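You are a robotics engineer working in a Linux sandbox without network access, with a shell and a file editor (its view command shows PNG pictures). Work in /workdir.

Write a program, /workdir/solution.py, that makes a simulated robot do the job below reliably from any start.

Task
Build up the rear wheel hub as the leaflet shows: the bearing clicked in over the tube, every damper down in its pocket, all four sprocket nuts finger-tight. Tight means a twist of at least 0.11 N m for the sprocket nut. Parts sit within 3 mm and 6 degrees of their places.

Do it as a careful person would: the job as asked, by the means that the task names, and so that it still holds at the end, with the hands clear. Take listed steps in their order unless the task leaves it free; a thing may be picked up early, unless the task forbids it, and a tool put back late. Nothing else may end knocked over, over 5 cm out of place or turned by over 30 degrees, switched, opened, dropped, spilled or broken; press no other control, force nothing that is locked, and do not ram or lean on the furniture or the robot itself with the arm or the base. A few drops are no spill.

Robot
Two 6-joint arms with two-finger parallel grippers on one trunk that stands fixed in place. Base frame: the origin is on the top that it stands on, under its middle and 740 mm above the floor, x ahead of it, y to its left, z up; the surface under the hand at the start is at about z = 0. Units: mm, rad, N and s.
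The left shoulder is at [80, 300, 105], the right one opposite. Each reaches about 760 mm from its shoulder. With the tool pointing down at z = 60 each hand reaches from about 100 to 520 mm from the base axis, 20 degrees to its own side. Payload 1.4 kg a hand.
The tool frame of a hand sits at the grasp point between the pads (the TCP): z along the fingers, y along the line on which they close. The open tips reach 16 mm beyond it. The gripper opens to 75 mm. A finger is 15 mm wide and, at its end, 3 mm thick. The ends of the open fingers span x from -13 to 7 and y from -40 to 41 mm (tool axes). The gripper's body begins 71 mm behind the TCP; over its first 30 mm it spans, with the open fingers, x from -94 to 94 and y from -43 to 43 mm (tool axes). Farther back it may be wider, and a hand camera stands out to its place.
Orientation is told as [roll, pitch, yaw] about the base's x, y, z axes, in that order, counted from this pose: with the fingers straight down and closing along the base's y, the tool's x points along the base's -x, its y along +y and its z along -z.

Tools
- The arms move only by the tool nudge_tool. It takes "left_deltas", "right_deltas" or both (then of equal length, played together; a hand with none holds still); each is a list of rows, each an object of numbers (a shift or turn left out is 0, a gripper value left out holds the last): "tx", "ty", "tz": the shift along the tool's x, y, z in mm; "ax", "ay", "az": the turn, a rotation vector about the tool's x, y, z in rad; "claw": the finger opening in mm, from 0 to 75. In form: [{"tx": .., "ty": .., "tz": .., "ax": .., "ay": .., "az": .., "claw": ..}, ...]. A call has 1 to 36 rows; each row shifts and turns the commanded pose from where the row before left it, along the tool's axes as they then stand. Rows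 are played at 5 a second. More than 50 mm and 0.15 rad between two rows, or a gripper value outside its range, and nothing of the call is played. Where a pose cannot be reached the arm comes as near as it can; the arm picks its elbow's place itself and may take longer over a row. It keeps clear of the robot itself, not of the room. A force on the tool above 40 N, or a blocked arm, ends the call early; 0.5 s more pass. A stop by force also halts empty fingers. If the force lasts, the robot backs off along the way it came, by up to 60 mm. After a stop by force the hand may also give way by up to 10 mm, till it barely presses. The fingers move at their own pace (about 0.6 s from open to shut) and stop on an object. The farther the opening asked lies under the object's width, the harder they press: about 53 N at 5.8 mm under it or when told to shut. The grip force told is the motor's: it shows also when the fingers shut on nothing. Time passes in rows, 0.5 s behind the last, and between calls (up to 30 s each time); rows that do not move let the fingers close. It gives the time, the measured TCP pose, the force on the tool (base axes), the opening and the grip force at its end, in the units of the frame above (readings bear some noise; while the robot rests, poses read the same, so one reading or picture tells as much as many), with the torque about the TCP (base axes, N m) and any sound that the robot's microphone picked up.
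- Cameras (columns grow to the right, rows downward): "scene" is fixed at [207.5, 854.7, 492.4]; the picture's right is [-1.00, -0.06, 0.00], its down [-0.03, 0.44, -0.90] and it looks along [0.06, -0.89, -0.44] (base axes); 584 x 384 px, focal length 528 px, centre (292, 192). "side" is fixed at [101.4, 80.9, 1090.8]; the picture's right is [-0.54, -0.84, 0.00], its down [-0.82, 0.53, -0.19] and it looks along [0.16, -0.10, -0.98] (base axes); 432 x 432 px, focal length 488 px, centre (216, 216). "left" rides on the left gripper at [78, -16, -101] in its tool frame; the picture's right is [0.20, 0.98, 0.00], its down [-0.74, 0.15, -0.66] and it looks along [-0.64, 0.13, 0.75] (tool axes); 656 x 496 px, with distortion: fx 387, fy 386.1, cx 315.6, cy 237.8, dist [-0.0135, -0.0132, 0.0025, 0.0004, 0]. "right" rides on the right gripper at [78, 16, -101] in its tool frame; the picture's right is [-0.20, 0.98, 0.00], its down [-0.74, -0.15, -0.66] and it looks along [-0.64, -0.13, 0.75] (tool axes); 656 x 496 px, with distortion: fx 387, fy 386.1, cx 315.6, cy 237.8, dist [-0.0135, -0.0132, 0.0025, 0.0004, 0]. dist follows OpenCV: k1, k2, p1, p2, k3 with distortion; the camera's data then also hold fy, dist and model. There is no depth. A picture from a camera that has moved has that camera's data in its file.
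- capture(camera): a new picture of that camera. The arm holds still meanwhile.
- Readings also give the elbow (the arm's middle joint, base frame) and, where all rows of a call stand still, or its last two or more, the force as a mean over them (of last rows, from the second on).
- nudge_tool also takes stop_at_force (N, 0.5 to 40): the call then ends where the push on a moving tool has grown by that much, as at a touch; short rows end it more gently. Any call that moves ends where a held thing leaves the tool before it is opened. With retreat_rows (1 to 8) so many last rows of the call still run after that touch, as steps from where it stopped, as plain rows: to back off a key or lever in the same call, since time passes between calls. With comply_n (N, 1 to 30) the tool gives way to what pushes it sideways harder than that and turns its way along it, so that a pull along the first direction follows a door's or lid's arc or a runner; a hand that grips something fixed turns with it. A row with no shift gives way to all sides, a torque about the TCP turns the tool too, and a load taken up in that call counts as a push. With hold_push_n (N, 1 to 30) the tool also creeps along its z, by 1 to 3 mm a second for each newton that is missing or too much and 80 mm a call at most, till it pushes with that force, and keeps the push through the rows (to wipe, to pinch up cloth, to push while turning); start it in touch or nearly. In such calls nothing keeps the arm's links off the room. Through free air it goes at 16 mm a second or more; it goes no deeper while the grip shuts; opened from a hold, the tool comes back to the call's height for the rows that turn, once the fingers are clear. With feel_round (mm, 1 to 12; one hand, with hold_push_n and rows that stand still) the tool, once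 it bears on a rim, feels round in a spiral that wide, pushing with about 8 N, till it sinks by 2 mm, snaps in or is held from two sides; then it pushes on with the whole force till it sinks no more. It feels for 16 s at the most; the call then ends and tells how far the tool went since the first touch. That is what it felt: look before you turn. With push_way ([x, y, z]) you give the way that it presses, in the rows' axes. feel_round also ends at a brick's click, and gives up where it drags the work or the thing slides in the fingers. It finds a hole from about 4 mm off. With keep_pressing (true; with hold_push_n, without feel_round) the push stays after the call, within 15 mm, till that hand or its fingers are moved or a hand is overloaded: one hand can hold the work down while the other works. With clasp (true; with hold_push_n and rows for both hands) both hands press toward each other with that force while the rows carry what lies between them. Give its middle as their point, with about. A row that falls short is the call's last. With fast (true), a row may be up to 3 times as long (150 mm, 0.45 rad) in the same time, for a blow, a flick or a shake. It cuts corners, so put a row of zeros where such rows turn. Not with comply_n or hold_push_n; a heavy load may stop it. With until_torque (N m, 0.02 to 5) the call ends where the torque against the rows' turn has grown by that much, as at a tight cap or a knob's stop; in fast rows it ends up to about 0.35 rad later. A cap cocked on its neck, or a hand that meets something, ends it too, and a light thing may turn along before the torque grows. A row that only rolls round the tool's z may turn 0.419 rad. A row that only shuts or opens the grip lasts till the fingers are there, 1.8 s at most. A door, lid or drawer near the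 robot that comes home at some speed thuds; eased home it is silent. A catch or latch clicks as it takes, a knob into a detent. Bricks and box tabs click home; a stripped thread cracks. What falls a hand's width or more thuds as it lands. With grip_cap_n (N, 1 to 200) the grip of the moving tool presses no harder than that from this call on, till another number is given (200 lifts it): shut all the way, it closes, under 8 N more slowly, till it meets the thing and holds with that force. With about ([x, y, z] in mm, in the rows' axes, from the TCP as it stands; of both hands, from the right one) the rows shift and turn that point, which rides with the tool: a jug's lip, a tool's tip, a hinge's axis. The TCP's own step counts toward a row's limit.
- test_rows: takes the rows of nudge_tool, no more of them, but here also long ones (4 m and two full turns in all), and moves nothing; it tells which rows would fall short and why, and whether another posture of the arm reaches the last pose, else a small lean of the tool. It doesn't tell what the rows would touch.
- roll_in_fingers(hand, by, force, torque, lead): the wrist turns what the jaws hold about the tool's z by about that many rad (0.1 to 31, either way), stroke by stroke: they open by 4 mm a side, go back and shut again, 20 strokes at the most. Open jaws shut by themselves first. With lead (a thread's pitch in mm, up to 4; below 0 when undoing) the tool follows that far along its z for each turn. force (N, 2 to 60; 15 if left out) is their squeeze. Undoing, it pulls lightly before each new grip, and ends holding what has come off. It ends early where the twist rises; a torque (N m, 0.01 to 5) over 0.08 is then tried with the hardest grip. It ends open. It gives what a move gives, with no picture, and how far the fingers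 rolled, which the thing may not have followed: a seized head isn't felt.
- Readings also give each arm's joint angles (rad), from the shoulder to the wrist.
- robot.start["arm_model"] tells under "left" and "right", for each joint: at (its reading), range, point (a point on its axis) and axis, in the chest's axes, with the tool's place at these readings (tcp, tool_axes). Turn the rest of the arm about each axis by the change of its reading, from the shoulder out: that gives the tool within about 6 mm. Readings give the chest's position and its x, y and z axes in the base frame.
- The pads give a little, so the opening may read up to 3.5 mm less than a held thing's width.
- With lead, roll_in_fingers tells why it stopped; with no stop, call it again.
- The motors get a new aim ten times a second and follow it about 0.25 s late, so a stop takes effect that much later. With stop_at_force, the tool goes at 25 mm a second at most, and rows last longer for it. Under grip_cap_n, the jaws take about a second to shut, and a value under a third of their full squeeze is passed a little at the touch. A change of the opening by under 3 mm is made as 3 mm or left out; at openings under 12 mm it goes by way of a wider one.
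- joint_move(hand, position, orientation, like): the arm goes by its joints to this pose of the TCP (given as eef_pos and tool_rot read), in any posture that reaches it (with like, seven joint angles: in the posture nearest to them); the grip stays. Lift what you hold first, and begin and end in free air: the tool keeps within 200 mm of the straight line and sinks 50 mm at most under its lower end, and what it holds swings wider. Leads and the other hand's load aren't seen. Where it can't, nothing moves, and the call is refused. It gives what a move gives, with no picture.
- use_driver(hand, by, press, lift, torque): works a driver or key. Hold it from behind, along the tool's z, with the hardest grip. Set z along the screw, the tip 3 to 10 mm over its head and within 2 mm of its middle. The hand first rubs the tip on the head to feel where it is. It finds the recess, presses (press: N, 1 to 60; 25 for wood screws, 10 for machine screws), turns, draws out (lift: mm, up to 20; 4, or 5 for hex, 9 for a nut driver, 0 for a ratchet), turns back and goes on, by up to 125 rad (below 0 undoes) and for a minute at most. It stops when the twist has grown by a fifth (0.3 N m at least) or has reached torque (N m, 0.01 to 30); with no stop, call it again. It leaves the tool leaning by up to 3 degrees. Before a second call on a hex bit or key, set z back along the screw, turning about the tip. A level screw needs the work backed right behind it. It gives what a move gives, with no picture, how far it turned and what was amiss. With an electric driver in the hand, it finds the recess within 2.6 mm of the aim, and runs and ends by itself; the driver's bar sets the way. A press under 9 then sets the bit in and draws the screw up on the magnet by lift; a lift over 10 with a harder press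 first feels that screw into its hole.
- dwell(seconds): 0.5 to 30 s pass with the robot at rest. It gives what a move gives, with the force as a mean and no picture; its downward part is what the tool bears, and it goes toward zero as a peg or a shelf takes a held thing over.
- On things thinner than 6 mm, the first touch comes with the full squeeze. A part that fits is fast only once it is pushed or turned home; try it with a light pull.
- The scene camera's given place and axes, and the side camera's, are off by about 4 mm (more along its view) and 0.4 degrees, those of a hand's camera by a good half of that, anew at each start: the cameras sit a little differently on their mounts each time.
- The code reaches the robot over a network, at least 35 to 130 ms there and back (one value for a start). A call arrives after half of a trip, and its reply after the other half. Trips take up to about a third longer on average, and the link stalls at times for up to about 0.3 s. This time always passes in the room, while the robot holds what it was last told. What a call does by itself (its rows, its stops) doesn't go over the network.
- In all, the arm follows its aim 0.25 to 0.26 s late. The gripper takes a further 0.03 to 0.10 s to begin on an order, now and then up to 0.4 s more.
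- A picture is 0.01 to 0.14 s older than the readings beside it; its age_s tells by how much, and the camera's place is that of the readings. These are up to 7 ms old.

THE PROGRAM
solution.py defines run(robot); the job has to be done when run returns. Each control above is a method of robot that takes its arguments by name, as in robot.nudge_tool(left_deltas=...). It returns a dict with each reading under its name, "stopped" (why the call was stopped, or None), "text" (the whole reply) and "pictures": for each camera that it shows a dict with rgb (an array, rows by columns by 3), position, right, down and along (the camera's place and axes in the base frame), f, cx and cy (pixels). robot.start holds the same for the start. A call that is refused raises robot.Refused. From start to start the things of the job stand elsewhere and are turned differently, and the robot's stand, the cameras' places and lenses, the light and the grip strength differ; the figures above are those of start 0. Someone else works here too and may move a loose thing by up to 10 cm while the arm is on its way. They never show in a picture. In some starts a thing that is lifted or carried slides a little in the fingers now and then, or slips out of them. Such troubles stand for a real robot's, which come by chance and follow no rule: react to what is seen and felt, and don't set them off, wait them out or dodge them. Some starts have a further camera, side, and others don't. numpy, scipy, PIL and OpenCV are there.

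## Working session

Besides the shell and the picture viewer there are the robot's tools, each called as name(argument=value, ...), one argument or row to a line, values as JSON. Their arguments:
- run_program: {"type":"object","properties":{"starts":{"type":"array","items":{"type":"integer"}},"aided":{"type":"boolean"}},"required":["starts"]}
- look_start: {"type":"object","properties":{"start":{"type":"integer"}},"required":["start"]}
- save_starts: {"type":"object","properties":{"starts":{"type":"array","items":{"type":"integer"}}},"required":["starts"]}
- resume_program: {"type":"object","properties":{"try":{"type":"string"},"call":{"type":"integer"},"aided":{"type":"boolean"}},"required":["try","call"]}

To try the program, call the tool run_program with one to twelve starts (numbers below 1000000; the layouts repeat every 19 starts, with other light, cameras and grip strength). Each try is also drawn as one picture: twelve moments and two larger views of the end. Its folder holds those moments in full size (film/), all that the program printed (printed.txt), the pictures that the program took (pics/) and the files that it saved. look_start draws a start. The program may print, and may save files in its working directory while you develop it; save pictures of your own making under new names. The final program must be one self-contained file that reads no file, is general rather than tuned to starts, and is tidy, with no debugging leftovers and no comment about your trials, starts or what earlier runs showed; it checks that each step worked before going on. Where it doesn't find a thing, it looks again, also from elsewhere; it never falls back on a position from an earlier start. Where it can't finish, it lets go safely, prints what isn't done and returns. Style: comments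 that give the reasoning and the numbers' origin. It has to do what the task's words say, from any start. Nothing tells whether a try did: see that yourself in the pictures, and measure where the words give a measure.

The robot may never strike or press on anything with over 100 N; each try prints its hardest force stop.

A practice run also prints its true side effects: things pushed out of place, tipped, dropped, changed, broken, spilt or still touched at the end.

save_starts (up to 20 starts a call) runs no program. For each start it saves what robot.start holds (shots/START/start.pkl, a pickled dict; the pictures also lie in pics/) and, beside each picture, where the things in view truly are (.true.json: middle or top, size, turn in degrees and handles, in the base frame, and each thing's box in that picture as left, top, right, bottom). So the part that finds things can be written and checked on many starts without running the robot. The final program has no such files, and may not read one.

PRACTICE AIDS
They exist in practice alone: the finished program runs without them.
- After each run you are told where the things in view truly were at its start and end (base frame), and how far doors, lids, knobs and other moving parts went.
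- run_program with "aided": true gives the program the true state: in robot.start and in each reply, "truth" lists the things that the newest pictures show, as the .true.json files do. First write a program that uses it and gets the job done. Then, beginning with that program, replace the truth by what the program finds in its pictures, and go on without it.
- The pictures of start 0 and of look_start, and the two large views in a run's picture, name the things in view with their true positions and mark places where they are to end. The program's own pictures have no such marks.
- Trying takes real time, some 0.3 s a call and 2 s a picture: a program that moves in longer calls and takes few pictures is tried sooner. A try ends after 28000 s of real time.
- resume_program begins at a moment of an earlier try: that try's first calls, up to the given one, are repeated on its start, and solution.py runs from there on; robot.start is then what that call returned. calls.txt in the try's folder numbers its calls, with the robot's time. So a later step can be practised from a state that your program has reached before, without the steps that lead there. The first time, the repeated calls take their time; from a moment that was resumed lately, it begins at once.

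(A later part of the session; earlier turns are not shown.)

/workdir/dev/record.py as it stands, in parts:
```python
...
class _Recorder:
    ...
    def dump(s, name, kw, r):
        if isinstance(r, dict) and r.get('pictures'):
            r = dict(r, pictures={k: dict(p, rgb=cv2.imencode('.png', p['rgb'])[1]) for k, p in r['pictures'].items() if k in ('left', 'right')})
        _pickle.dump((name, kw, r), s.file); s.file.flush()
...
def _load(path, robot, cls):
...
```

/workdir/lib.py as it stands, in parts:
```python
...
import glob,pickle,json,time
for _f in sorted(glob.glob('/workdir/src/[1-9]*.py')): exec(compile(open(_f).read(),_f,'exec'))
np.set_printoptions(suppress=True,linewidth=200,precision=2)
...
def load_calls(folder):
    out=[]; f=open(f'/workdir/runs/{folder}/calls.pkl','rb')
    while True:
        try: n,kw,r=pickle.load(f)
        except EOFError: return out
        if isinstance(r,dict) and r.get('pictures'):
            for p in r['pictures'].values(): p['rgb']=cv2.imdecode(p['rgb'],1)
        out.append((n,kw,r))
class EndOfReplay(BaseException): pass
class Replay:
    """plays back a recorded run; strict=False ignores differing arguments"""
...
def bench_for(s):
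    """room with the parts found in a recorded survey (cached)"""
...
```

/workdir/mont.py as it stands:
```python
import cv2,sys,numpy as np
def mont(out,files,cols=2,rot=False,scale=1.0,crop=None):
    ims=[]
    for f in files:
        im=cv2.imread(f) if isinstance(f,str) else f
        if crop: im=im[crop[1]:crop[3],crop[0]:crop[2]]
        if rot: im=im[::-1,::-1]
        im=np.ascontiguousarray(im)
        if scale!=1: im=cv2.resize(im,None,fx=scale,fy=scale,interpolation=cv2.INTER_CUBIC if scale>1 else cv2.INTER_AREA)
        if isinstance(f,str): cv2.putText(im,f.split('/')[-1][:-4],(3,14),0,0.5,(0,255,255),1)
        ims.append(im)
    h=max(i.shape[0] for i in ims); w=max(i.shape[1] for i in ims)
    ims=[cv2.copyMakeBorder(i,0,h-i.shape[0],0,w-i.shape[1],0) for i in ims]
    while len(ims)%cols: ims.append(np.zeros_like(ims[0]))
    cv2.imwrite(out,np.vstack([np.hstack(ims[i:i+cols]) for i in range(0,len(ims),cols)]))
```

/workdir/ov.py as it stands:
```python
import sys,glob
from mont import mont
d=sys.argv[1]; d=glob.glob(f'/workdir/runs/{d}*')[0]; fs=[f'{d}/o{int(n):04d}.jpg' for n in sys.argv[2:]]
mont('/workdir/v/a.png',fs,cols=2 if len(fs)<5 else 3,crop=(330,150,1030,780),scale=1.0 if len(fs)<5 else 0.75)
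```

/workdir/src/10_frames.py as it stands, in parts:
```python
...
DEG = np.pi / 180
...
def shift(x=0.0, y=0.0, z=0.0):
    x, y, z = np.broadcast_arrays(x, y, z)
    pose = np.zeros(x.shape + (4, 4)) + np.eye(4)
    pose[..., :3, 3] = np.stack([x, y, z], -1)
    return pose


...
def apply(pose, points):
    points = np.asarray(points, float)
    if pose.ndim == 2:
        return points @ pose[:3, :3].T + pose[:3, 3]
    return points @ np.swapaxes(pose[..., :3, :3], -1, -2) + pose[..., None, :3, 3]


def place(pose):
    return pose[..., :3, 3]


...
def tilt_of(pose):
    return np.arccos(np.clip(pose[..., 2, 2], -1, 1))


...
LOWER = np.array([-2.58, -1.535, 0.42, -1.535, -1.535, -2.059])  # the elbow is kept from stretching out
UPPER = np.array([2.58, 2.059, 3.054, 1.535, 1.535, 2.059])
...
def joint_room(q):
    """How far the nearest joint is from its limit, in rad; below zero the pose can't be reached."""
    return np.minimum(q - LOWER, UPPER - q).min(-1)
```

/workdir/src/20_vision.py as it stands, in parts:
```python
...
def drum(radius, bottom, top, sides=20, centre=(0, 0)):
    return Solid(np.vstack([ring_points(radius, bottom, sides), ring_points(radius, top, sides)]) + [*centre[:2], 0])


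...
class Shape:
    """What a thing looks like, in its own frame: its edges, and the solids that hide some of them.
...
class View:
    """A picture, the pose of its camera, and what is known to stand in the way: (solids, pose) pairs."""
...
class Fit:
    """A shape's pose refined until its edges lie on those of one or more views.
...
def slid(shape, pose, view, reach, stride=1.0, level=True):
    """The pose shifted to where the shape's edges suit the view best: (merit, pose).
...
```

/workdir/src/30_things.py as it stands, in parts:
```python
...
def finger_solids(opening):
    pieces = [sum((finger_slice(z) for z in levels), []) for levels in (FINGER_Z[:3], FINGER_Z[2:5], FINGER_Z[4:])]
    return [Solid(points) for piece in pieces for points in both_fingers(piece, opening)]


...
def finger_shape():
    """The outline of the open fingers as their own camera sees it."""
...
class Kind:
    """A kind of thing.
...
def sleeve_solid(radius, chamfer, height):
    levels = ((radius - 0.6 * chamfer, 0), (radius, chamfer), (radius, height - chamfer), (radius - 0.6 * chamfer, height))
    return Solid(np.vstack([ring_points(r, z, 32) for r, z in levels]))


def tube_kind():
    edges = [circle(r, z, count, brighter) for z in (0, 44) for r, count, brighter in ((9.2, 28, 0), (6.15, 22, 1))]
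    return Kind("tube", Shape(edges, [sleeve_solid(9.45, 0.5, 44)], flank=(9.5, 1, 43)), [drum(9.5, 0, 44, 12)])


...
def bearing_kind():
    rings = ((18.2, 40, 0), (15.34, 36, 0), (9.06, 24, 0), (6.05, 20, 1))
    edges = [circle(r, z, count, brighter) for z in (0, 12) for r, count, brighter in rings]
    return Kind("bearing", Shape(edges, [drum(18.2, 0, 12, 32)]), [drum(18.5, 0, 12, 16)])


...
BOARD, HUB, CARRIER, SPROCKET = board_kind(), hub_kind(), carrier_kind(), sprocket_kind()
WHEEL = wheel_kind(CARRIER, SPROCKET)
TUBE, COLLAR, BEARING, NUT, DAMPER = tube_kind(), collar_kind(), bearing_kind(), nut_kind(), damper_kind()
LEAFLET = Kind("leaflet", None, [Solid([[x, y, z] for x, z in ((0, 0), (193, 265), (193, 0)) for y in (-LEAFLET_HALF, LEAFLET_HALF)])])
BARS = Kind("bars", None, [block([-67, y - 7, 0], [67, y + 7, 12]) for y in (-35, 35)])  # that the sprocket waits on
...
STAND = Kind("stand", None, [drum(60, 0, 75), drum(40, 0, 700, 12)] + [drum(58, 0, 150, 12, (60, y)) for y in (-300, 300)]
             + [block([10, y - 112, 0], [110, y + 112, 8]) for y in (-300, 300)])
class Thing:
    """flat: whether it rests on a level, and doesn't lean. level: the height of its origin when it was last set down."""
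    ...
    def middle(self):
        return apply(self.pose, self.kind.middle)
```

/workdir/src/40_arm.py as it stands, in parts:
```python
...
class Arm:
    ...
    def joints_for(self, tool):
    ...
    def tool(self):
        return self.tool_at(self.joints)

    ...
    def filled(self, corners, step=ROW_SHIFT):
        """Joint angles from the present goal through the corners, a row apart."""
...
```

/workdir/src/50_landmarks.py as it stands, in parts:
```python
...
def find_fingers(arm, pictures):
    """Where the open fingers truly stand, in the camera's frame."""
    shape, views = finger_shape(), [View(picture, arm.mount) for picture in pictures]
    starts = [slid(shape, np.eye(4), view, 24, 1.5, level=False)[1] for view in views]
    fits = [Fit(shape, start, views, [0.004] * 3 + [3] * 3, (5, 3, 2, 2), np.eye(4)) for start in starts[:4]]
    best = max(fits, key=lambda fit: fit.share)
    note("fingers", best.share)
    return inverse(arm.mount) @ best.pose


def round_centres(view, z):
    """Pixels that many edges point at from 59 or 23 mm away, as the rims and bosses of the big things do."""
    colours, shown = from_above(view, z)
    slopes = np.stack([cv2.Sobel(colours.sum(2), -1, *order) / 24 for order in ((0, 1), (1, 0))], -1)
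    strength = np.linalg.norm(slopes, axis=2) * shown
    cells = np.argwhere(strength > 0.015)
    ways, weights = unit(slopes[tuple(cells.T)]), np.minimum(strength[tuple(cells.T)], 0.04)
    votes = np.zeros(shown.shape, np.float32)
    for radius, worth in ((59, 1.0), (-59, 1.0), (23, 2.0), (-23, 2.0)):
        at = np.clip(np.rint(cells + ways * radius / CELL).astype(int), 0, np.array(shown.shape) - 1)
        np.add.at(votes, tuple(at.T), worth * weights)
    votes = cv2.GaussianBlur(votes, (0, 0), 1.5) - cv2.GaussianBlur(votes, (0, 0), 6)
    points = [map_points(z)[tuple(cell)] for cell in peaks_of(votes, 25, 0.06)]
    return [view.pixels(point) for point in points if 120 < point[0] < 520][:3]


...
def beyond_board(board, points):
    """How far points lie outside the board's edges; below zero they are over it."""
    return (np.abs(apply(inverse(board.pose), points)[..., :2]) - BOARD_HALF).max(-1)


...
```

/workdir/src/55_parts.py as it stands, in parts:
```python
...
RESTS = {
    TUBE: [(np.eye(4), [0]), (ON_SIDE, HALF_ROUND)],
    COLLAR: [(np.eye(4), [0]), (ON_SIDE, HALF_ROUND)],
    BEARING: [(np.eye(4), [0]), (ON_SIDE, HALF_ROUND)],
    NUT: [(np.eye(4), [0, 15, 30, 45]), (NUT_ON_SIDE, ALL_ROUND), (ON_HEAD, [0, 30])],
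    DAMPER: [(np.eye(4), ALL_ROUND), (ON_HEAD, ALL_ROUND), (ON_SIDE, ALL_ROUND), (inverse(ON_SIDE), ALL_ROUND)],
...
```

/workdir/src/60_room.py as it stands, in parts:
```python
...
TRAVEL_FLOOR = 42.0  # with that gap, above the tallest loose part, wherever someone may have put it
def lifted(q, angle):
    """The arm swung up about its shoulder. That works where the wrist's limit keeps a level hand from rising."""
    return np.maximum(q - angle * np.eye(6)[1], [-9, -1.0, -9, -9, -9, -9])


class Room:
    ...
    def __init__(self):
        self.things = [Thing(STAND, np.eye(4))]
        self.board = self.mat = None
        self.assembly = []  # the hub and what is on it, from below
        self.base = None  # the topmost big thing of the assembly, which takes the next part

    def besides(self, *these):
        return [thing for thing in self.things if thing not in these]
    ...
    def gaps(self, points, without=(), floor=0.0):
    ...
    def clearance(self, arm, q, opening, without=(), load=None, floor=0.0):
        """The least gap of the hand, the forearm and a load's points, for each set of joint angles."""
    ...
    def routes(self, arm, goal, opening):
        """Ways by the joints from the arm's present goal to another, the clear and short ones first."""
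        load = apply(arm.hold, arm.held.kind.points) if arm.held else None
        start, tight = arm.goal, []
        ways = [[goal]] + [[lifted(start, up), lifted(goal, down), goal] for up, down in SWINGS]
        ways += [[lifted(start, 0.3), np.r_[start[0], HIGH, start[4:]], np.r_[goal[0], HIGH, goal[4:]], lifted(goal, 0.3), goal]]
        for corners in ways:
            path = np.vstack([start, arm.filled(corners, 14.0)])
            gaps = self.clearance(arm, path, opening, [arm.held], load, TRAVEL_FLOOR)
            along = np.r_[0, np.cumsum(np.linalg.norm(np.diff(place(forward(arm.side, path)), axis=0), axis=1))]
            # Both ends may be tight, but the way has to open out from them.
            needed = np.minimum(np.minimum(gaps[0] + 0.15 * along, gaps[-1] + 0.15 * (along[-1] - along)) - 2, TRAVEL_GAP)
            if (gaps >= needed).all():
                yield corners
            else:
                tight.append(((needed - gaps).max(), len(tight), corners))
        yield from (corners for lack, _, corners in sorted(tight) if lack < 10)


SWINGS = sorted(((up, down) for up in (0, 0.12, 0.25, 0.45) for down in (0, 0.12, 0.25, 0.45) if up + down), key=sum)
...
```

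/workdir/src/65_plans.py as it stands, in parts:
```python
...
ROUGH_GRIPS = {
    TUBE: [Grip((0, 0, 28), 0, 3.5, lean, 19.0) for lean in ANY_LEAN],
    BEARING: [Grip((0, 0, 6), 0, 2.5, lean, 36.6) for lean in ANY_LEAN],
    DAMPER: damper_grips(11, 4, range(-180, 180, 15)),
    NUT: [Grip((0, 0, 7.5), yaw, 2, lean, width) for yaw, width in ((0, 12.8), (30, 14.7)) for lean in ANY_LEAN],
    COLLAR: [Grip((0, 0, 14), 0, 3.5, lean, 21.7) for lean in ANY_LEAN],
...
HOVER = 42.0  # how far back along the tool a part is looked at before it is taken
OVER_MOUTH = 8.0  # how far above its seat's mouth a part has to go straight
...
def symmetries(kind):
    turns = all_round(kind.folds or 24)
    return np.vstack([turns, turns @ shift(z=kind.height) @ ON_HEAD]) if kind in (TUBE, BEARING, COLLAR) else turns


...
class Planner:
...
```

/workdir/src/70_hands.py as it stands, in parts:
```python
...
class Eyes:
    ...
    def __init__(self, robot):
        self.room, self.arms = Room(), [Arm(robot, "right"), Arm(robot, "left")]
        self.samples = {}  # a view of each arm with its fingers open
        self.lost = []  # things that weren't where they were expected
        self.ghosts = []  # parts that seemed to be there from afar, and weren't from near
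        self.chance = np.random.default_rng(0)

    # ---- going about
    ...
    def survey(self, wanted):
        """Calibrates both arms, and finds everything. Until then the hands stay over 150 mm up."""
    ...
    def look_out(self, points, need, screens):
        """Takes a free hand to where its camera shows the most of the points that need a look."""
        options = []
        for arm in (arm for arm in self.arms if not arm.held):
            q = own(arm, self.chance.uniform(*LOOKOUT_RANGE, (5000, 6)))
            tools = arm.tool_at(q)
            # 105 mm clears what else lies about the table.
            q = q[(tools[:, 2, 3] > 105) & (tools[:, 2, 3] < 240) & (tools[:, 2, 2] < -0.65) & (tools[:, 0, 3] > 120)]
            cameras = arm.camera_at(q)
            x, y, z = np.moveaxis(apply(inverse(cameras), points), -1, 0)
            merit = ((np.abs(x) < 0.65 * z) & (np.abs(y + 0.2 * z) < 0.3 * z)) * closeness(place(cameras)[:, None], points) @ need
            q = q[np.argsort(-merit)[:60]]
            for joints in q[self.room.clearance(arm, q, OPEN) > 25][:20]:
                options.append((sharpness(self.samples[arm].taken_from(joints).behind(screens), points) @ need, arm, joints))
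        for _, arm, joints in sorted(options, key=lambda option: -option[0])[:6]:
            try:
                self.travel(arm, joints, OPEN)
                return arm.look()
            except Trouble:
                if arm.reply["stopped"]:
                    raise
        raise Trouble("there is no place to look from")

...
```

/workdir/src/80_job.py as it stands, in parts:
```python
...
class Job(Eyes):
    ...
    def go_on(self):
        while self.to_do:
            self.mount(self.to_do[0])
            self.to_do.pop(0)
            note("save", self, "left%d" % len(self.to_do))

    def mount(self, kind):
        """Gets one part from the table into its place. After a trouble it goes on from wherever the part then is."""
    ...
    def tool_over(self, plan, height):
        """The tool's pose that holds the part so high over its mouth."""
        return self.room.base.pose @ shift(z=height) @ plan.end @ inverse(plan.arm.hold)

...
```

```bash
cd /workdir; f=runs/035_start41/log.txt; sed -n '/^\[48[0-9] /,$p' $f | grep -v 'tighten\|   base \|   held \|wide\|torque grew\|nut depth 1[23]\|> nudge_tool stops so far: [0-9]*, the hardest at [0-9]* N$' | cut -c1-200 | head -70; grep 'nut depth' $f | tail -5
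```

```text
[920 3228s] TROUBLE the nut doesn't come tight
[977 3424s] checkpoint left4
[977 3425s] PLAN nut [416.  13.  17.] 0 left lean -4 cost 4.74 True [ 32. -32.  48.]
[980 3430s]   see nut 56 0.69 True True [ 0.12  0.09  3.89 -1.94 -1.29 -0.16] z 10.53
[987 3437s]   took nut 13.9 [-0.14 -0.15  0.05  0.82 -0.14  0.82]
[989 3442s]   onward True 2.03 [ 32. -32.  48.] 0
[994 3452s]   trim [-0.69  0.38 -1.49]
[996 3459s]    stands [ 0.98 -0.68  0.26  0.04  0.29 -5.01] lag 0.63 [2.5, -2.2, 5.2]
[998 3468s]    stands [ 0.91 -0.66 -1.02  0.15  0.36 -4.93] lag 2.17 [0.6, 0.0, 5.7]
[1000 3477s]    stands [ 1.31 -1.02 -1.5   0.25  0.4  -5.03] lag 2.99 [1.8, -1.0, 10.8]
[1002 3494s]    turned [ 0.69 -0.55 -5.93] lag 2.38
[1005 3522s]    stands [ 1.22 -1.29 -2.8   0.24  0.51 -5.25] lag 2.79 [2.5, -1.6, 10.0]
[1007 3536s]    turned [ 0.8  -0.6  -6.33] lag 1.86
[1010 3559s]    stands [ 1.05 -1.   -2.41  0.15  0.52 -5.35] lag 2.48 [1.8, -2.2, 12.8]
[1012 3572s]    stands [ 0.97 -0.68 -3.05  0.14  0.57 -5.26] lag 3.04 [2.5, -2.2, 12.0]
[1014 3589s]    turned [ 0.85 -0.54 -6.34] lag 2.3
[1017 3617s]    stands [ 0.95 -0.69 -5.84  0.07  0.61 -5.39] lag 2.72 [2.1, -1.0, 11.2]
[1019 3634s]    turned [ 0.97 -0.55 -6.63] lag 1.77
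[1022 3662s]    stands [ 1.18 -0.83 -5.99  0.24  0.72 -5.42] lag 2.84 [2.4, -1.0, 12.0]
[1024 3678s]    turned [ 0.94 -0.5  -6.31] lag 1.94
[1027 3708s]    stands [ 0.98 -0.84 -5.66  0.14  0.51 -5.36] lag 2.48 [2.7, -1.6, 12.3]
[1029 3722s]    stands [ 1.23 -0.74 -5.72  0.19  0.51 -5.08] lag 3.05 [1.7, 0.1, 10.1]
[1031 3737s]    turned [ 0.83 -0.42 -6.23] lag 1.91
[1034 3768s]    stands [ 0.74 -0.57 -6.15  0.07  0.38 -5.1 ] lag 2.67 [2.6, -1.5, 12.6]
[1036 3790s]    turned [ 0.69 -0.28 -6.21] lag 1.92
[1039 3824s]    stands [ 0.56 -0.42 -5.7   0.19  0.39 -5.37] lag 2.68 [2.7, 0.2, 13.6]
[1041 3847s]    turned [ 0.68 -0.36 -6.35] lag 1.64
[1044 3878s]    stands [ 1.51 -1.16 -5.85  0.48  0.77 -5.5 ] lag 2.45 [3.3, -1.7, 12.8]
[1046 3890s]    stands [ 2.36 -1.66 -6.39  0.5   0.91 -5.2 ] lag 2.54 [2.4, 0.0, 14.4]
[1048 3906s]    stands [ 2.01 -1.24 -6.75  0.35  0.67 -5.04] lag 3.04 [2.5, -0.5, 12.9]
[1050 3926s]    turned [ 0.92 -0.55 -6.07] lag 1.7
[1053 3955s]    stands [ 2.14 -1.43 -7.26  0.31  0.76 -5.1 ] lag 2.64 [3.0, 0.4, 13.3]
[1055 3973s]    turned [ 0.97 -0.57 -6.03] lag 1.75
[1056 3979s] TROUBLE the nut doesn't take the thread
[1058 3987s]   onward True 1.81 [ 32. -32.  48.] 0
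[1061 3999s] TROUBLE the wheel isn't where it was
[1068 4034s]   seek ['wheel'] right [137.  24. 256.] []
[1071 4053s]   seek ['wheel'] right [ 262. -116.  234.] []
[1074 4071s]   seek ['wheel'] right [222.  88. 324.] []
[1077 4088s]   seek ['wheel'] right [251.  44. 278.] []
[1080 4112s]   seek ['wheel'] right [ 354. -115.  253.] []
[1083 4141s]   seek ['wheel'] right [111. 198. 213.] []
[1086 4171s]   seek ['wheel'] right [ 385. -185.  251.] []
[1089 4196s]   seek ['wheel'] right [ 237. -265.  229.] []
[1092 4225s]   seek ['wheel'] right [524. -72. 242.] []
[1095 4250s]   seek ['wheel'] right [171. 194. 274.] []
[1098 4282s]   seek ['wheel'] right [476.  20. 244.] []
[1101 4317s]   seek ['wheel'] right [ 412. -408.  253.] []
[1104 4339s]   seek ['wheel'] right [ 182. -177.  243.] []
[1107 4361s]   seek ['wheel'] right [ 400. -281.  238.] []
[1110 4390s]   seek ['wheel'] right [196. 197. 250.] []
[1113 4414s]   seek ['wheel'] right [ 170. -423.  237.] []
[1116 4441s]   seek ['wheel'] right [ 80. 235. 252.] []
[1119 4459s]   seek ['wheel'] right [384. -55. 288.] []
[1122 4476s]   seek ['wheel'] right [127. 194. 291.] []
[1125 4501s]   seek ['wheel'] right [415.  16. 292.] []
[1128 4520s]   seek ['wheel'] right [ 363. -374.  222.] []
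[1131 4533s]   seek ['wheel'] right [ 351. -111.  232.] []
[1131 4533s]   onward True 1.94 [ 32. -32.  48.] 0
[1136 4559s] TROUBLE the wheel isn't where it was
[1143 4595s]   seek ['wheel'] right [197. -41. 243.] []
[1146 4608s]   seek ['wheel'] right [ 268. -169.  213.] []
[1149 4632s]   seek ['wheel'] right [272.  95. 293.] []
[1152 4646s]   seek ['wheel'] right [109.  -2. 235.] []
[1155 4662s]   seek ['wheel'] right [336. 165. 293.] []
[1158 4675s]   seek ['wheel'] right [310. -31. 271.] []
[1161 4699s]   seek ['wheel'] right [475. -65. 270.] []
[1164 4721s]   seek ['wheel'] right [ 171. -178.  245.] []
[1167 4737s]   seek ['wheel'] right [104. 175. 263.] []
[1170 4759s]   seek ['wheel'] right [ 217. -472.  238.] []
[903 3166s]   nut depth 12.54 guess 12.55 0.77 0.81 13.9 0.14
[928 3239s]   nut depth 12.34 guess 12.2 0.63 0.78 23.8 0.04
[946 3304s]   nut depth 12.47 guess 12.34 0.77 0.86 13.9 0.15
[964 3374s]   nut depth 12.57 guess 12.47 0.78 0.83 13.9 0.1
[974 3417s]   nut depth 12.52 guess 11.2 0.76 0.85 13.0 0.29
```

```bash
cd /workdir; python3 ov.py 035_start47 305 307 309 317 376 378
```

```text
(no output)
```

View /workdir/v/a.png

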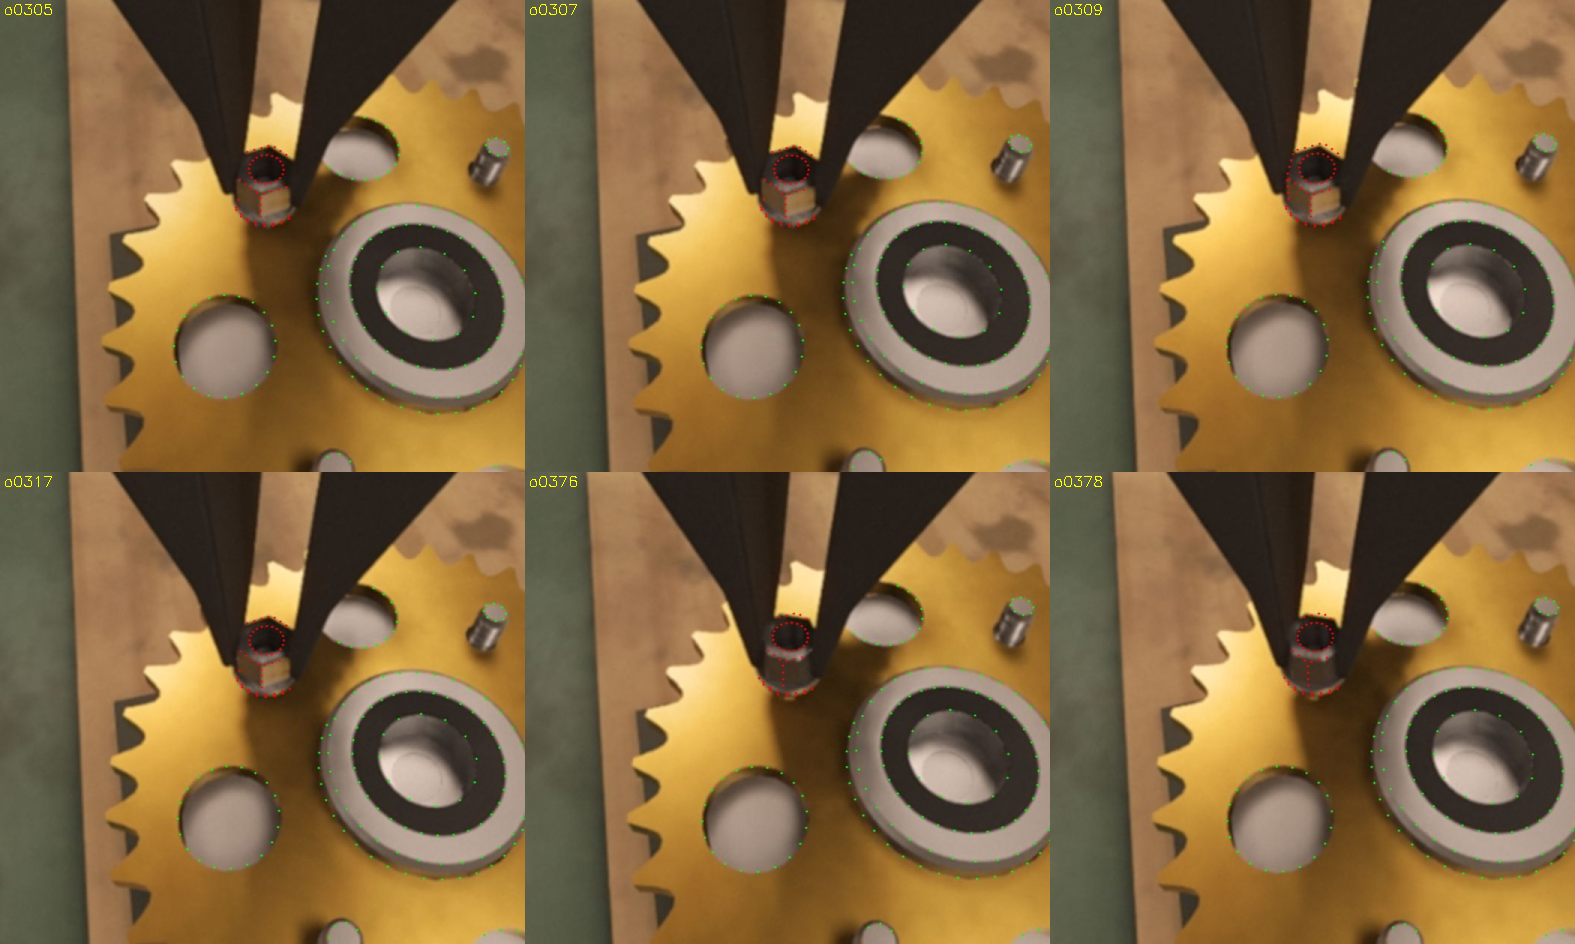

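```bash
cd /workdir; cp -r src src_035
cat > collect.py <<'E'
# replays a recorded run with the code it ran with and stores all fitted views
import sys,glob,pickle,time
src,run=sys.argv[1:3]
code=open('/workdir/lib.py').read().replace('/workdir/src/','/workdir/%s/'%src)
exec(code)
R=Replay(run); job=_load(f'/workdir/runs/{run}/survey.ck',R,Job); out=[]; last=int(sys.argv[3]) if len(sys.argv)>3 else 1e9
def note(*a):
    if R.n>last: raise EndOfReplay()
    if str(a[0])=='view' and len(a)>2:
        v=a[1]; fn=sys._getframe(1).f_code.co_name
        out.append(dict(n=R.n,fn=fn,arm=v.arm.name,kind=a[2].kind.name,pose=a[2].pose.copy(),cam=v.pose.copy(),tool=v.tool.copy(),opening=v.arm.opening,lag=v.arm.lag,base=job.room.base.pose.copy(),
           end=job.plan.end if job.plan else None,board=job.room.board.pose,others=[(t.kind.name,t.pose.copy()) for t in job.room.things]))
try: job.go_on()
except (EndOfReplay,Stuck,Trouble) as e: print('end',repr(e),R.n)
pickle.dump(out,open(f'/workdir/runs/{run}/views.pkl','wb')); print(run,len(out))
E
(python3 collect.py src_035 035_start41 330; python3 collect.py src_035 035_start49 70 ; python3 collect.py src_035 035_start38 200) > /tmp/a.txt 2>&1 &
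(python3 collect.py src_035 035_start47 380; python3 collect.py src_035 035_start40 346) > /tmp/b.txt 2>&1; wait; cat /tmp/a.txt /tmp/b.txt; grep 'by ray\|stands' runs/035_start41/log.txt | sed -n '1,6p;/\[30[0-9]/p;/\[31[0-9]/p' | cut -c1-120
```

```text
Traceback (most recent call last):
  File "/workdir/collect.py", line 6, in <module>
    R=Replay(run); job=_load(f'/workdir/runs/{run}/survey.ck',R,Job); out=[]; last=int(sys.argv[3]) if len(sys.argv)>3 else 1e9
  File "<string>", line 55, in __init__
  File "<string>", line 43, in load_calls
FileNotFoundError: [Errno 2] No such file or directory: '/workdir/runs/<function run at 0x7f6af2b08900>/calls.pkl'
Traceback (most recent call last):
  File "/workdir/collect.py", line 6, in <module>
    R=Replay(run); job=_load(f'/workdir/runs/{run}/survey.ck',R,Job); out=[]; last=int(sys.argv[3]) if len(sys.argv)>3 else 1e9
  File "<string>", line 55, in __init__
  File "<string>", line 43, in load_calls
FileNotFoundError: [Errno 2] No such file or directory: '/workdir/runs/<function run at 0x7f9b9603c900>/calls.pkl'
Traceback (most recent call last):
  File "/workdir/collect.py", line 6, in <module>
    R=Replay(run); job=_load(f'/workdir/runs/{run}/survey.ck',R,Job); out=[]; last=int(sys.argv[3]) if len(sys.argv)>3 else 1e9
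  File "<string>", line 55, in __init__
  File "<string>", line 43, in load_calls
FileNotFoundError: [Errno 2] No such file or directory: '/workdir/runs/<function run at 0x7f9bd8038900>/calls.pkl'
Traceback (most recent call last):
  File "/workdir/collect.py", line 6, in <module>
    R=Replay(run); job=_load(f'/workdir/runs/{run}/survey.ck',R,Job); out=[]; last=int(sys.argv[3]) if len(sys.argv)>3 else 1e9
  File "<string>", line 55, in __init__
  File "<string>", line 43, in load_calls
FileNotFoundError: [Errno 2] No such file or directory: '/workdir/runs/<function run at 0x7fbfad340900>/calls.pkl'
Traceback (most recent call last):
  File "/workdir/collect.py", line 6, in <module>
    R=Replay(run); job=_load(f'/workdir/runs/{run}/survey.ck',R,Job); out=[]; last=int(sys.argv[3]) if len(sys.argv)>3 else 1e9
  File "<string>", line 55, in __init__
  File "<string>", line 43, in load_calls
FileNotFoundError: [Errno 2] No such file or directory: '/workdir/runs/<function run at 0x7fd140148900>/calls.pkl'
[51 429s]    stands [-0.11  0.08  0.09 -2.98  1.31 -2.64] lag 2.62 [3.6, 3.5, 5.9]
[53 436s]    stands [-0.52  0.32 -0.1  -2.13  2.49 -3.2 ] lag 13.94 [-1.2, -1.5, 19.4]
[55 445s]    stands [-2.09  1.42  0.06 -2.1   0.75 -3.17] lag 2.45 [3.0, 4.3, 5.5]
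[57 452s]    stands [-0.74  0.52  0.06 -2.06  0.88 -3.11] lag 14.1 [-1.3, -0.6, 20.9]
[59 463s]    stands [ -2.26   0.98  -0.1    2.31   3.26 -17.27] lag 2.89 [1.0, 0.6, 0.8]
[93 522s]    stands [ 0.54 -0.09 -0.12  0.02 -0.25 -7.2 ] lag -1.14 [2.0, -2.3, 0.1]
[306 932s]    by ray [-0.48 -2.72  3.22]
[306 932s]    stands [-1.37  0.44 -1.   -0.63 -3.92  0.  ] lag 2.31 [2.0, -2.3, 8.7]
[308 943s]    by ray [ 0.62  3.31 -4.02]
[308 943s]    stands [-2.84 -0.07 -1.57  0.89  1.03  0.  ] lag 8.47 [-0.3, 0.6, 21.7]
[310 952s]    by ray [ 0.03  0.16 -0.19]
[310 952s]    stands [-2.13  0.56 -1.78  1.03  1.93  0.  ] lag 6.24 [1.0, -0.2, 16.1]
[312 961s]    by ray [-0.63 -3.79  4.46]
[312 961s]    stands [-1.63  0.96 -1.36 -0.76 -3.96  0.  ] lag 2.62 [2.4, -2.6, 7.4]
[314 971s]    by ray [ 0.57  3.24 -3.94]
[314 971s]    stands [-3.57  0.68 -2.09  0.06  0.72  0.  ] lag 9.32 [-0.8, 0.4, 22.0]
```

```bash
cd /workdir; sed -i 's/^src,run=/src,folder=/; s/Replay(run)/Replay(folder)/; s/{run}/{folder}/g; s/print(run,/print(folder,/' collect.py
(python3 collect.py src_035 035_start41 330; python3 collect.py src_035 035_start49 70 ; python3 collect.py src_035 035_start38 200) > /tmp/a.txt 2>&1 &
(python3 collect.py src_035 035_start47 380; python3 collect.py src_035 035_start40 346) > /tmp/b.txt 2>&1; wait; cat /tmp/a.txt /tmp/b.txt | cut -c1-200
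```

```text
end EndOfReplay() 332
035_start41 150
end EndOfReplay() 72
035_start49 16
end EndOfReplay() 204
035_start38 87
end EndOfReplay() 381
035_start47 184
end EndOfReplay() 348
035_start40 191
```

```bash
cd /workdir; cat > t17.py <<'E'
from lib import *
import sys
for folder in sys.argv[1:]:
    C=load_calls(folder)[:33]; R=Replay.__new__(Replay); R.start=C[0][2]
    for name in ('right','left'):
        arm=Arm(R,name); pics=[r['pictures'][name] for n,kw,r in C if n=='capture' and kw['camera']==name][:7]
        shape, views = finger_shape(), [View(picture, arm.mount) for picture in pics]
        starts = [slid(shape, np.eye(4), view, 24, 1.5, level=False) for view in views]
        fits = [Fit(shape, start[1], views, [0.004] * 3 + [3] * 3, (5, 3, 2, 2), np.eye(4)) for start in starts]
        print(folder,name,[(round(s[0],2),round(f.share,2)) for s,f in zip(starts,fits)], place(max(fits,key=lambda f:f.share).pose), place(fits[0].pose))
E
python3 t17.py 035_start38 035_start40 035_start41 035_start47 035_start49 | sed 's/np.float32//g; s/np.float64//g' | cut -c1-250
```

```text
035_start38 right [((0.55), 0.79), ((0.48), 0.79), ((0.49), 0.79), ((0.5), 0.79), ((0.43), 0.4), ((0.54), 0.79), ((0.42), 0.78)] [ 4.43 -0.91 -3.01] [ 4.43 -0.91 -3.01]
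035_start38 left [((0.48), 0.81), ((0.51), 0.81), ((0.69), 0.81), ((0.57), 0.81), ((0.61), 0.81), ((0.64), 0.81), ((0.61), 0.81)] [ 1.54 -2.32 -0.55] [ 1.54 -2.32 -0.55]
035_start40 right [((0.77), 0.79), ((0.71), 0.79), ((0.59), 0.79), ((0.7), 0.79), ((0.63), 0.79), ((0.69), 0.79), ((0.52), 0.79)] [-0.07  0.77 -0.45] [-0.07  0.77 -0.45]
035_start40 left [((0.46), 0.47), ((0.43), 0.47), ((0.48), 0.47), ((0.4), 0.41), ((0.47), 0.81), ((0.46), 0.81), ((0.46), 0.81)] [ 2.81 -1.78 -6.52] [-0.89  1.05 -0.19]
035_start41 right [((0.45), 0.81), ((0.4), 0.81), ((0.42), 0.81), ((0.46), 0.81), ((0.39), 0.81), ((0.43), 0.81), ((0.29), 0.51)] [-7.73 -0.7   5.73] [-7.73 -0.7   5.73]
035_start41 left [((0.64), 0.81), ((0.58), 0.81), ((0.67), 0.81), ((0.6), 0.81), ((0.67), 0.81), ((0.74), 0.81), ((0.68), 0.81)] [ 1.79  2.37 -1.28] [ 1.8   2.37 -1.28]
035_start47 right [((0.75), 0.77), ((0.72), 0.77), ((0.71), 0.77), ((0.65), 0.77), ((0.65), 0.77), ((0.74), 0.77), ((0.51), 0.77)] [0.99 1.38 0.77] [0.99 1.38 0.76]
035_start47 left [((0.5), 0.83), ((0.49), 0.83), ((0.66), 0.83), ((0.62), 0.83), ((0.59), 0.83), ((0.64), 0.83), ((0.6), 0.83)] [-3.04  0.21  3.74] [-3.04  0.21  3.74]
035_start49 right [((0.62), 0.77), ((0.55), 0.77), ((0.53), 0.77), ((0.54), 0.77), ((0.52), 0.77), ((0.57), 0.77), ((0.34), 0.77)] [ 1.93 -0.81 -3.81] [ 1.93 -0.81 -3.81]
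035_start49 left [((0.67), 0.8), ((0.62), 0.8), ((0.82), 0.8), ((0.63), 0.8), ((0.69), 0.8), ((0.78), 0.8), ((0.78), 0.8)] [-0.41 -1.44  0.23] [-0.41 -1.44  0.23]
```

```bash
cd /workdir; cat >> lib.py <<'E'
def recorded(folder,want=lambda d:True):
    """(record, View) for the views that collect.py stored"""
    C=load_calls(folder); D=pickle.load(open(f'/workdir/runs/{folder}/views.pkl','rb')); K={k.name:k for k in (*RESTS,HUB,CARRIER,SPROCKET,WHEEL,BOARD,BARS,LEAFLET,STAND)}
    for d in D:
        if want(d):
            v=View(C[d['n']][2]['pictures'][d['arm']],d['cam'],[(finger_solids(d['opening']),d['tool'])]); v.tool=d['tool']; d['K']=K[d['kind']]; d['things']=[Thing(K[n],p) for n,p in d['others']]
            yield d,v
E
cat > t18.py <<'E'
from lib import *
rows=[]
for s in (38,40,41,47,49):
    for d,v in recorded(f'035_start{s}',lambda d:d['fn']=='see_part'):
        if s==40 and d['arm']=='left': v.screens=[]
        K=d['K']
        if K not in RESTS: continue
        f=Fit(K.shape,d['pose'],[v],[.01,.01,.2,20,20,20],(4,3,2,2,2,2))
        level=12 if beyond_board(Thing(BOARD,d['board']),apply(d['pose'],K.middle))<0 else 0
        rows.append((K.name,s,d['n'],d['arm'][0],round(d['pose'][2,3],1),round(f.pose[2,3],1),level,round(f.share,2),round(np.sqrt(np.linalg.inv(f.information+np.diag([1e4,1e4,25,0,0,0]))[5,5]),2),round(v.pose[2,3]-f.pose[2,3])))
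for r in sorted(rows): print(*r)
E
python3 t18.py
```

```text
bearing 38 77 r 1.5 1.6 0 0.86 0.5 148
bearing 40 189 l 0.9 3.7 0 0.78 0.68 163
bearing 41 78 l 2.4 2.2 0 0.83 0.72 172
bearing 47 81 l 13.4 13.5 12 0.81 0.53 157
bearing 47 99 l 13.1 13.6 12 0.56 0.75 170
bearing 49 61 r 1.3 2.4 0 0.63 0.56 168
damper 38 110 r 12.7 12.9 12 0.82 0.34 154
damper 38 143 r 12.2 12.3 12 0.79 0.37 154
damper 38 175 r 11.1 11.1 12 0.85 0.39 154
damper 38 200 r 71.8 74.5 12 0.39 0.62 147
damper 40 224 r 13.4 13.7 12 0.73 0.38 156
damper 40 259 r 12.8 13.0 12 0.88 0.4 153
damper 40 283 r 12.5 12.4 12 0.89 0.42 140
damper 40 309 r 12.7 12.6 12 0.81 0.41 155
damper 41 112 l 11.4 11.0 12 0.87 0.35 159
damper 41 149 r 13.6 14.0 12 0.79 0.42 172
damper 41 190 r 14.3 14.5 12 0.79 0.43 141
damper 41 215 r 14.2 14.3 12 0.86 0.45 143
damper 47 133 r 12.6 12.7 12 0.71 0.46 157
damper 47 165 r 12.5 12.6 12 0.85 0.36 159
damper 47 187 r 11.8 11.8 12 0.85 0.41 159
damper 47 212 r 12.9 12.9 12 0.84 0.42 158
nut 41 291 l 13.3 8.5 12 0.75 1.34 158
nut 47 291 l 11.8 9.6 12 0.73 1.46 170
nut 47 352 l 0.2 1.0 0 0.77 1.28 158
nut 47 355 l 0.2 -0.3 0 0.82 1.27 160
tube 38 35 r 1.9 4.6 12 0.69 1.27 195
tube 40 35 l 0.3 -2.3 0 0.71 1.15 182
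tube 40 143 l 0.2 0.8 0 0.25 2.88 189
tube 40 150 l -1.1 -0.2 0 0.78 1.26 200
tube 41 35 r 11.6 10.4 12 0.71 1.45 169
tube 47 35 r 9.7 8.2 12 0.77 1.0 181
tube 49 35 l -1.7 -4.0 0 0.75 1.0 182
```

```bash
cd /workdir; cat > t19.py <<'E'
exec(open('/workdir/lib.py').read().replace('/workdir/src/','/workdir/src_035/'))
folder='035_start49'
R=Replay(folder); job=_load(f'/workdir/runs/{folder}/left12.ck',R,Job)
def note(*a):
    if str(a[0])=='TROUBLE': raise EndOfReplay()
try: job.go_on()
except EndOfReplay: pass
arm=job.plan.arm; room=job.room; goal=lifted(arm.joints_for(job.tool_over(job.plan,OVER_MOUTH)),0.05)
print(arm.goal,goal,place(arm.tool))
load=apply(arm.hold,arm.held.kind.points); start=arm.goal
for corners in [[goal]]+[[lifted(start, up), lifted(goal, down), goal] for up, down in SWINGS][::3]:
    path=np.vstack([start,arm.filled(corners,14.)])
    print(room.clearance(arm,path,arm.opening,[arm.held],load,TRAVEL_FLOOR).round().astype(int))
    print('   nofloor',room.clearance(arm,path,arm.opening,[arm.held],load,0).round().astype(int))
print([(t.kind.name,t.middle.round()) for t in room.things])
E
python3 t19.py
```

```text
[ 1.23  0.15  1.94  1.    0.16 -1.79] [ 1.1   0.5   1.19  1.32 -0.1   1.74] [106.03  21.59  62.25]
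[ -1   1  -6 -18 -22 -13 -17 -10   6  16  18  20  22  25  26  19  12   6   0   2   5   9  12  18  21  25]
   nofloor [ 24   9  -6 -18 -22 -13 -17 -10   6  25  35  35  31  30  26  19  12   6   0   2   5   9  12  18  21  25]
[ -1  -1   3  -7 -19 -23 -14 -19 -10   7  26  31  35  35  35  33  27  20  23  26  32  35  35  35  35  35  35  35  35  35  25]
   nofloor [ 24  24   9  -7 -19 -23 -14 -19 -10   7  26  35  35  35  35  33  27  20  23  26  32  35  35  35  35  35  35  35  35  35  25]
[ -1  -1   4  -8 -20 -23 -16 -21 -11   8  28  35  35  35  35  35  35  35  35  35  35  35  35  35  35  35  35  35  35  35  35  35  35  35  25]
   nofloor [ 24  24   8  -8 -20 -23 -16 -21 -11   8  28  35  35  35  35  35  35  35  35  35  35  35  35  35  35  35  35  35  35  35  35  35  35  35  25]
[ -1  11  16  11   5  -1  -8 -22 -34 -31 -28 -31 -19  -2  15  34  35  35  35  35  35  35  35  35  35  35  35  35  35  35  35  35  35  35  35  25]
   nofloor [ 24  20  16  11   5  -1  -8 -22 -34 -31 -28 -31 -19  -2  15  34  35  35  35  35  35  35  35  35  35  35  35  35  35  35  35  35  35  35  35  25]
[ -1  11  16  11   5  -1  -8 -22 -35 -30 -30 -31 -17   1  18  35  35  35  35  35  35  35  35  35  35  35  35  35  35  35  35  35  35  35  35  35  35  35  35  25]
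   nofloor [ 24  20  16  11   5  -1  -8 -22 -35 -30 -30 -31 -17   1  18  35  35  35  35  35  35  35  35  35  35  35  35  35  35  35  35  35  35  35  35  35  35  35  35  25]
[ -1  11  16  11   5  -1  -8 -24 -36 -28 -35 -29 -11   5  21  35  35  35  35  35  35  35  35  35  35  35  35  35  35  35  35  35  35  35  35  35  35  35  35  35  35  35  35  35  35  25]
   nofloor [ 24  20  16  11   5  -1  -8 -24 -36 -28 -35 -29 -11   5  21  35  35  35  35  35  35  35  35  35  35  35  35  35  35  35  35  35  35  35  35  35  35  35  35  35  35  35  35  35  35  25]
[('stand', array([ 29.,   0., 350.])), ('hub', array([314.,  57.,  50.])), ('carrier', array([280., 218.,  33.])), ('sprocket', array([393., 329.,  29.])), ('board', array([348.,  57.,   6.])), ('bars', array([393., 329.,  18.])), ('leaflet', array([621.,  60., 132.])), ('collar', array([ 228., -280.,   23.])), ('damper', array([447.,  28.,  22.])), ('damper', array([ 383., -306.,   24.])), ('damper', array([ 460., -123.,   22.])), ('bearing', array([103.,  23.,  46.])), ('damper', array([ 495., -252.,   16.])), ('nut', array([ 284., -271.,   19.])), ('nut', array([327., -40.,  17.])), ('nut', array([118., -74.,   7.])), ('nut', array([477., -62.,  18.])), ('tube', array([314.,  57.,  49.]))]
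```

```bash
cd /workdir; python3 - <<'E'
import re
def sub(f,a,b,n=1):
    s=open(f).read(); assert s.count(a)>=1,(f,a); assert n==0 or s.count(a)==n,(f,a,s.count(a)); open(f,'w').write(s.replace(a,b))
# fingers
sub('src/50_landmarks.py','''    """Where the open fingers truly stand, in the camera's frame."""
    shape, views = finger_shape(), [View(picture, arm.mount) for picture in pictures]
    starts = [slid(shape, np.eye(4), view, 24, 1.5, level=False)[1] for view in views]
    fits = [Fit(shape, start, views, [0.004] * 3 + [3] * 3, (5, 3, 2, 2), np.eye(4)) for start in starts[:4]]
    best = max(fits, key=lambda fit: fit.share)
''','''    """Where the open fingers truly stand, in the camera's frame. It may sit 10 mm off along its view."""
    shape, views, fits = finger_shape(), [View(picture, arm.mount) for picture in pictures], []
    for view in views:
        for depth in (0, -6, 6, -12, 12):
            start = slid(shape, shift(*depth * arm.mount[:3, 2]), view, 24, 1.5, level=False)[1]
            fits.append(Fit(shape, start, views, [0.004] * 3 + [4] * 3, (5, 3, 2, 2), np.eye(4)))
        best = max(fits, key=lambda fit: fit.share)
        # A true fit finds some 80 % of the outline, one that has the wrong edge of a finger about half.
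        if best.share > 0.72:
            break
''')
# model scales
sub('src/30_things.py','''((9.2, 28, 0), (6.15, 22, 1))]
    return Kind("tube", Shape(edges, [sleeve_solid(9.45, 0.5, 44)], flank=(9.5, 1, 43))''','''((9.05, 28, 0), (6.05, 22, 1))]
    return Kind("tube", Shape(edges, [sleeve_solid(9.3, 0.5, 44)], flank=(9.35, 1, 43))''')
sub('src/30_things.py','((18.2, 40, 0), (15.34, 36, 0), (9.06, 24, 0), (6.05, 20, 1))','((18.4, 40, 0), (15.52, 36, 0), (9.17, 24, 0), (6.12, 20, 1))')
sub('src/30_things.py','[drum(18.2, 0, 12, 32)]','[drum(18.4, 0, 12, 32)]')
# routes
sub('src/60_room.py','''        for corners in ways:
            path''','''        # Where those won't do, the joints take turns in a chance order, or make a detour.
        mixes = start + (goal - start) * self.chance.random((40, 2, 6)).round() + self.chance.normal(0, 0.12, (40, 1, 6))
        ways += [[lifted(start, 0.1), *lifted(np.clip(mix, LOWER + 0.1, UPPER - 0.1), 0.3), lifted(goal, 0.1), goal] for mix in mixes]
        for corners in ways:
            path''')
sub('src/60_room.py','''which takes the next part
''','''which takes the next part
        self.chance = np.random.default_rng(0)
''')
sub('src/70_hands.py','''        self.chance = np.random.default_rng(0)
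''','')
sub('src/70_hands.py','self.chance.uniform','self.room.chance.uniform')
E
cat > t20.py <<'E'
from lib import *
import sys
def note(*a): pass
arms,room,L,parts=bench_for(sys.argv[1]); P=Planner(room,arms)
for part in parts:
    if tilt_of(part.pose)>1 and part.kind is NUT:
        print(part.middle,part.pose[:3,2],'beyond',beyond_board(room.board,part.middle),apply(part.pose,NUT.points)[:,2].min(), [(t.kind.name,t.middle.round()) for t in room.things if 0<np.linalg.norm(t.middle-part.middle)<90])
        turns=symmetries(NUT)
        for arm in arms:
            rows=[]
            for g in ROUGH_GRIPS[NUT]:
                tools=part.pose@turns@g.tool; q=arm.joints_for(tools@shift(z=[[0],[-12],[-HOVER]])); jr=joint_room(q).min(0); gaps=room.clearance(arm,q,g.opening,[part])
                for k in range(6):
                    if tools[k,2,2]<-.34: rows.append((min(jr[k]*30,gaps[:,k].min()),round(g.lean/DEG),g.width,k,jr[k].round(2),gaps[:,k].round(1),round(180-tilt_of(tools[k])/DEG),tools[k,2,1].round(2)))
            for r in sorted(rows,key=lambda r:-r[0])[:4]: print(arm.name,*r[1:])
E
python3 t20.py 25; python3 t20.py 29
```

```text
[505.03 -27.9    7.2 ] [ 0.96 -0.23 -0.18] beyond 15.802857739905562 -0.20614262271240058 []
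left -120 12.8 5 0.67 [-4.   1.5 11.1] 34 -0.49
left -126 12.8 5 0.87 [-4.6 -2.7 -0.9] 38 -0.49
left -120 14.7 5 -0.18 [-1.8  3.3 22.3] 20 -0.0
left -126 14.7 5 0.35 [-5.9 -4.1  9.1] 26 -0.0
right -120 14.7 5 0.34 [-1.6  3.7 23.1] 20 -0.0
right -102 12.8 0 0.71 [-2.3  3.2 22.4] 29 0.49
right -108 12.8 0 0.87 [-2.8  2.4 21.5] 30 0.49
right -114 12.8 0 1.01 [-3.4  1.3 20.3] 32 0.49
[ 201.44 -210.78    6.61] [-0.85  0.5  -0.18] beyond 9.636364574761956 -0.8031879519969429 [('collar', array([ 253., -142.,   26.])), ('damper', array([ 279., -226.,   19.]))]
left 60 14.7 2 0.86 [-2.6  5.9  4.4] 40 -0.0
left 66 14.7 2 0.7 [-2.8  6.  20.7] 34 -0.0
left 72 14.7 2 0.53 [-2.9  5.2 26.3] 28 -0.0
left 78 14.7 2 0.25 [-3.   4.4 28.8] 22 -0.0
right 54 14.7 2 0.07 [-2.4  5.6 26.3] 46 -0.0
right -60 14.7 5 0.43 [-2.5  3.3 10.5] 40 0.0
right 60 14.7 2 0.26 [-2.6  5.9 26. ] 40 -0.0
right 66 14.7 2 0.38 [-2.8  6.  25.9] 34 -0.0
[500.58 206.88   8.45] [ 0.98  0.03 -0.17] beyond 21.762348005352806 1.0364767526530514 []
left -114 14.7 5 0.54 [ 4.6 12.  33.3] 14 -0.0
left -108 14.7 5 0.34 [ 1.4  9.7 30.6] 8 -0.0
left -120 14.7 5 0.72 [-0.4  9.2 24.2] 20 -0.0
left -114 12.8 5 0.76 [-2.2  7.  21.4] 32 -0.49
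right 114 12.8 3 -0.18 [-5.9  1.9  5.1] 32 -0.49
right 114 14.7 3 0.21 [-8.1 -5.8 -3.5] 58 -0.85
right 108 12.8 3 -0.18 [-8.2 -3.2 10.8] 30 -0.49
right 120 12.8 3 -0.02 [-10.4  -5.2  -5.9] 34 -0.49
```

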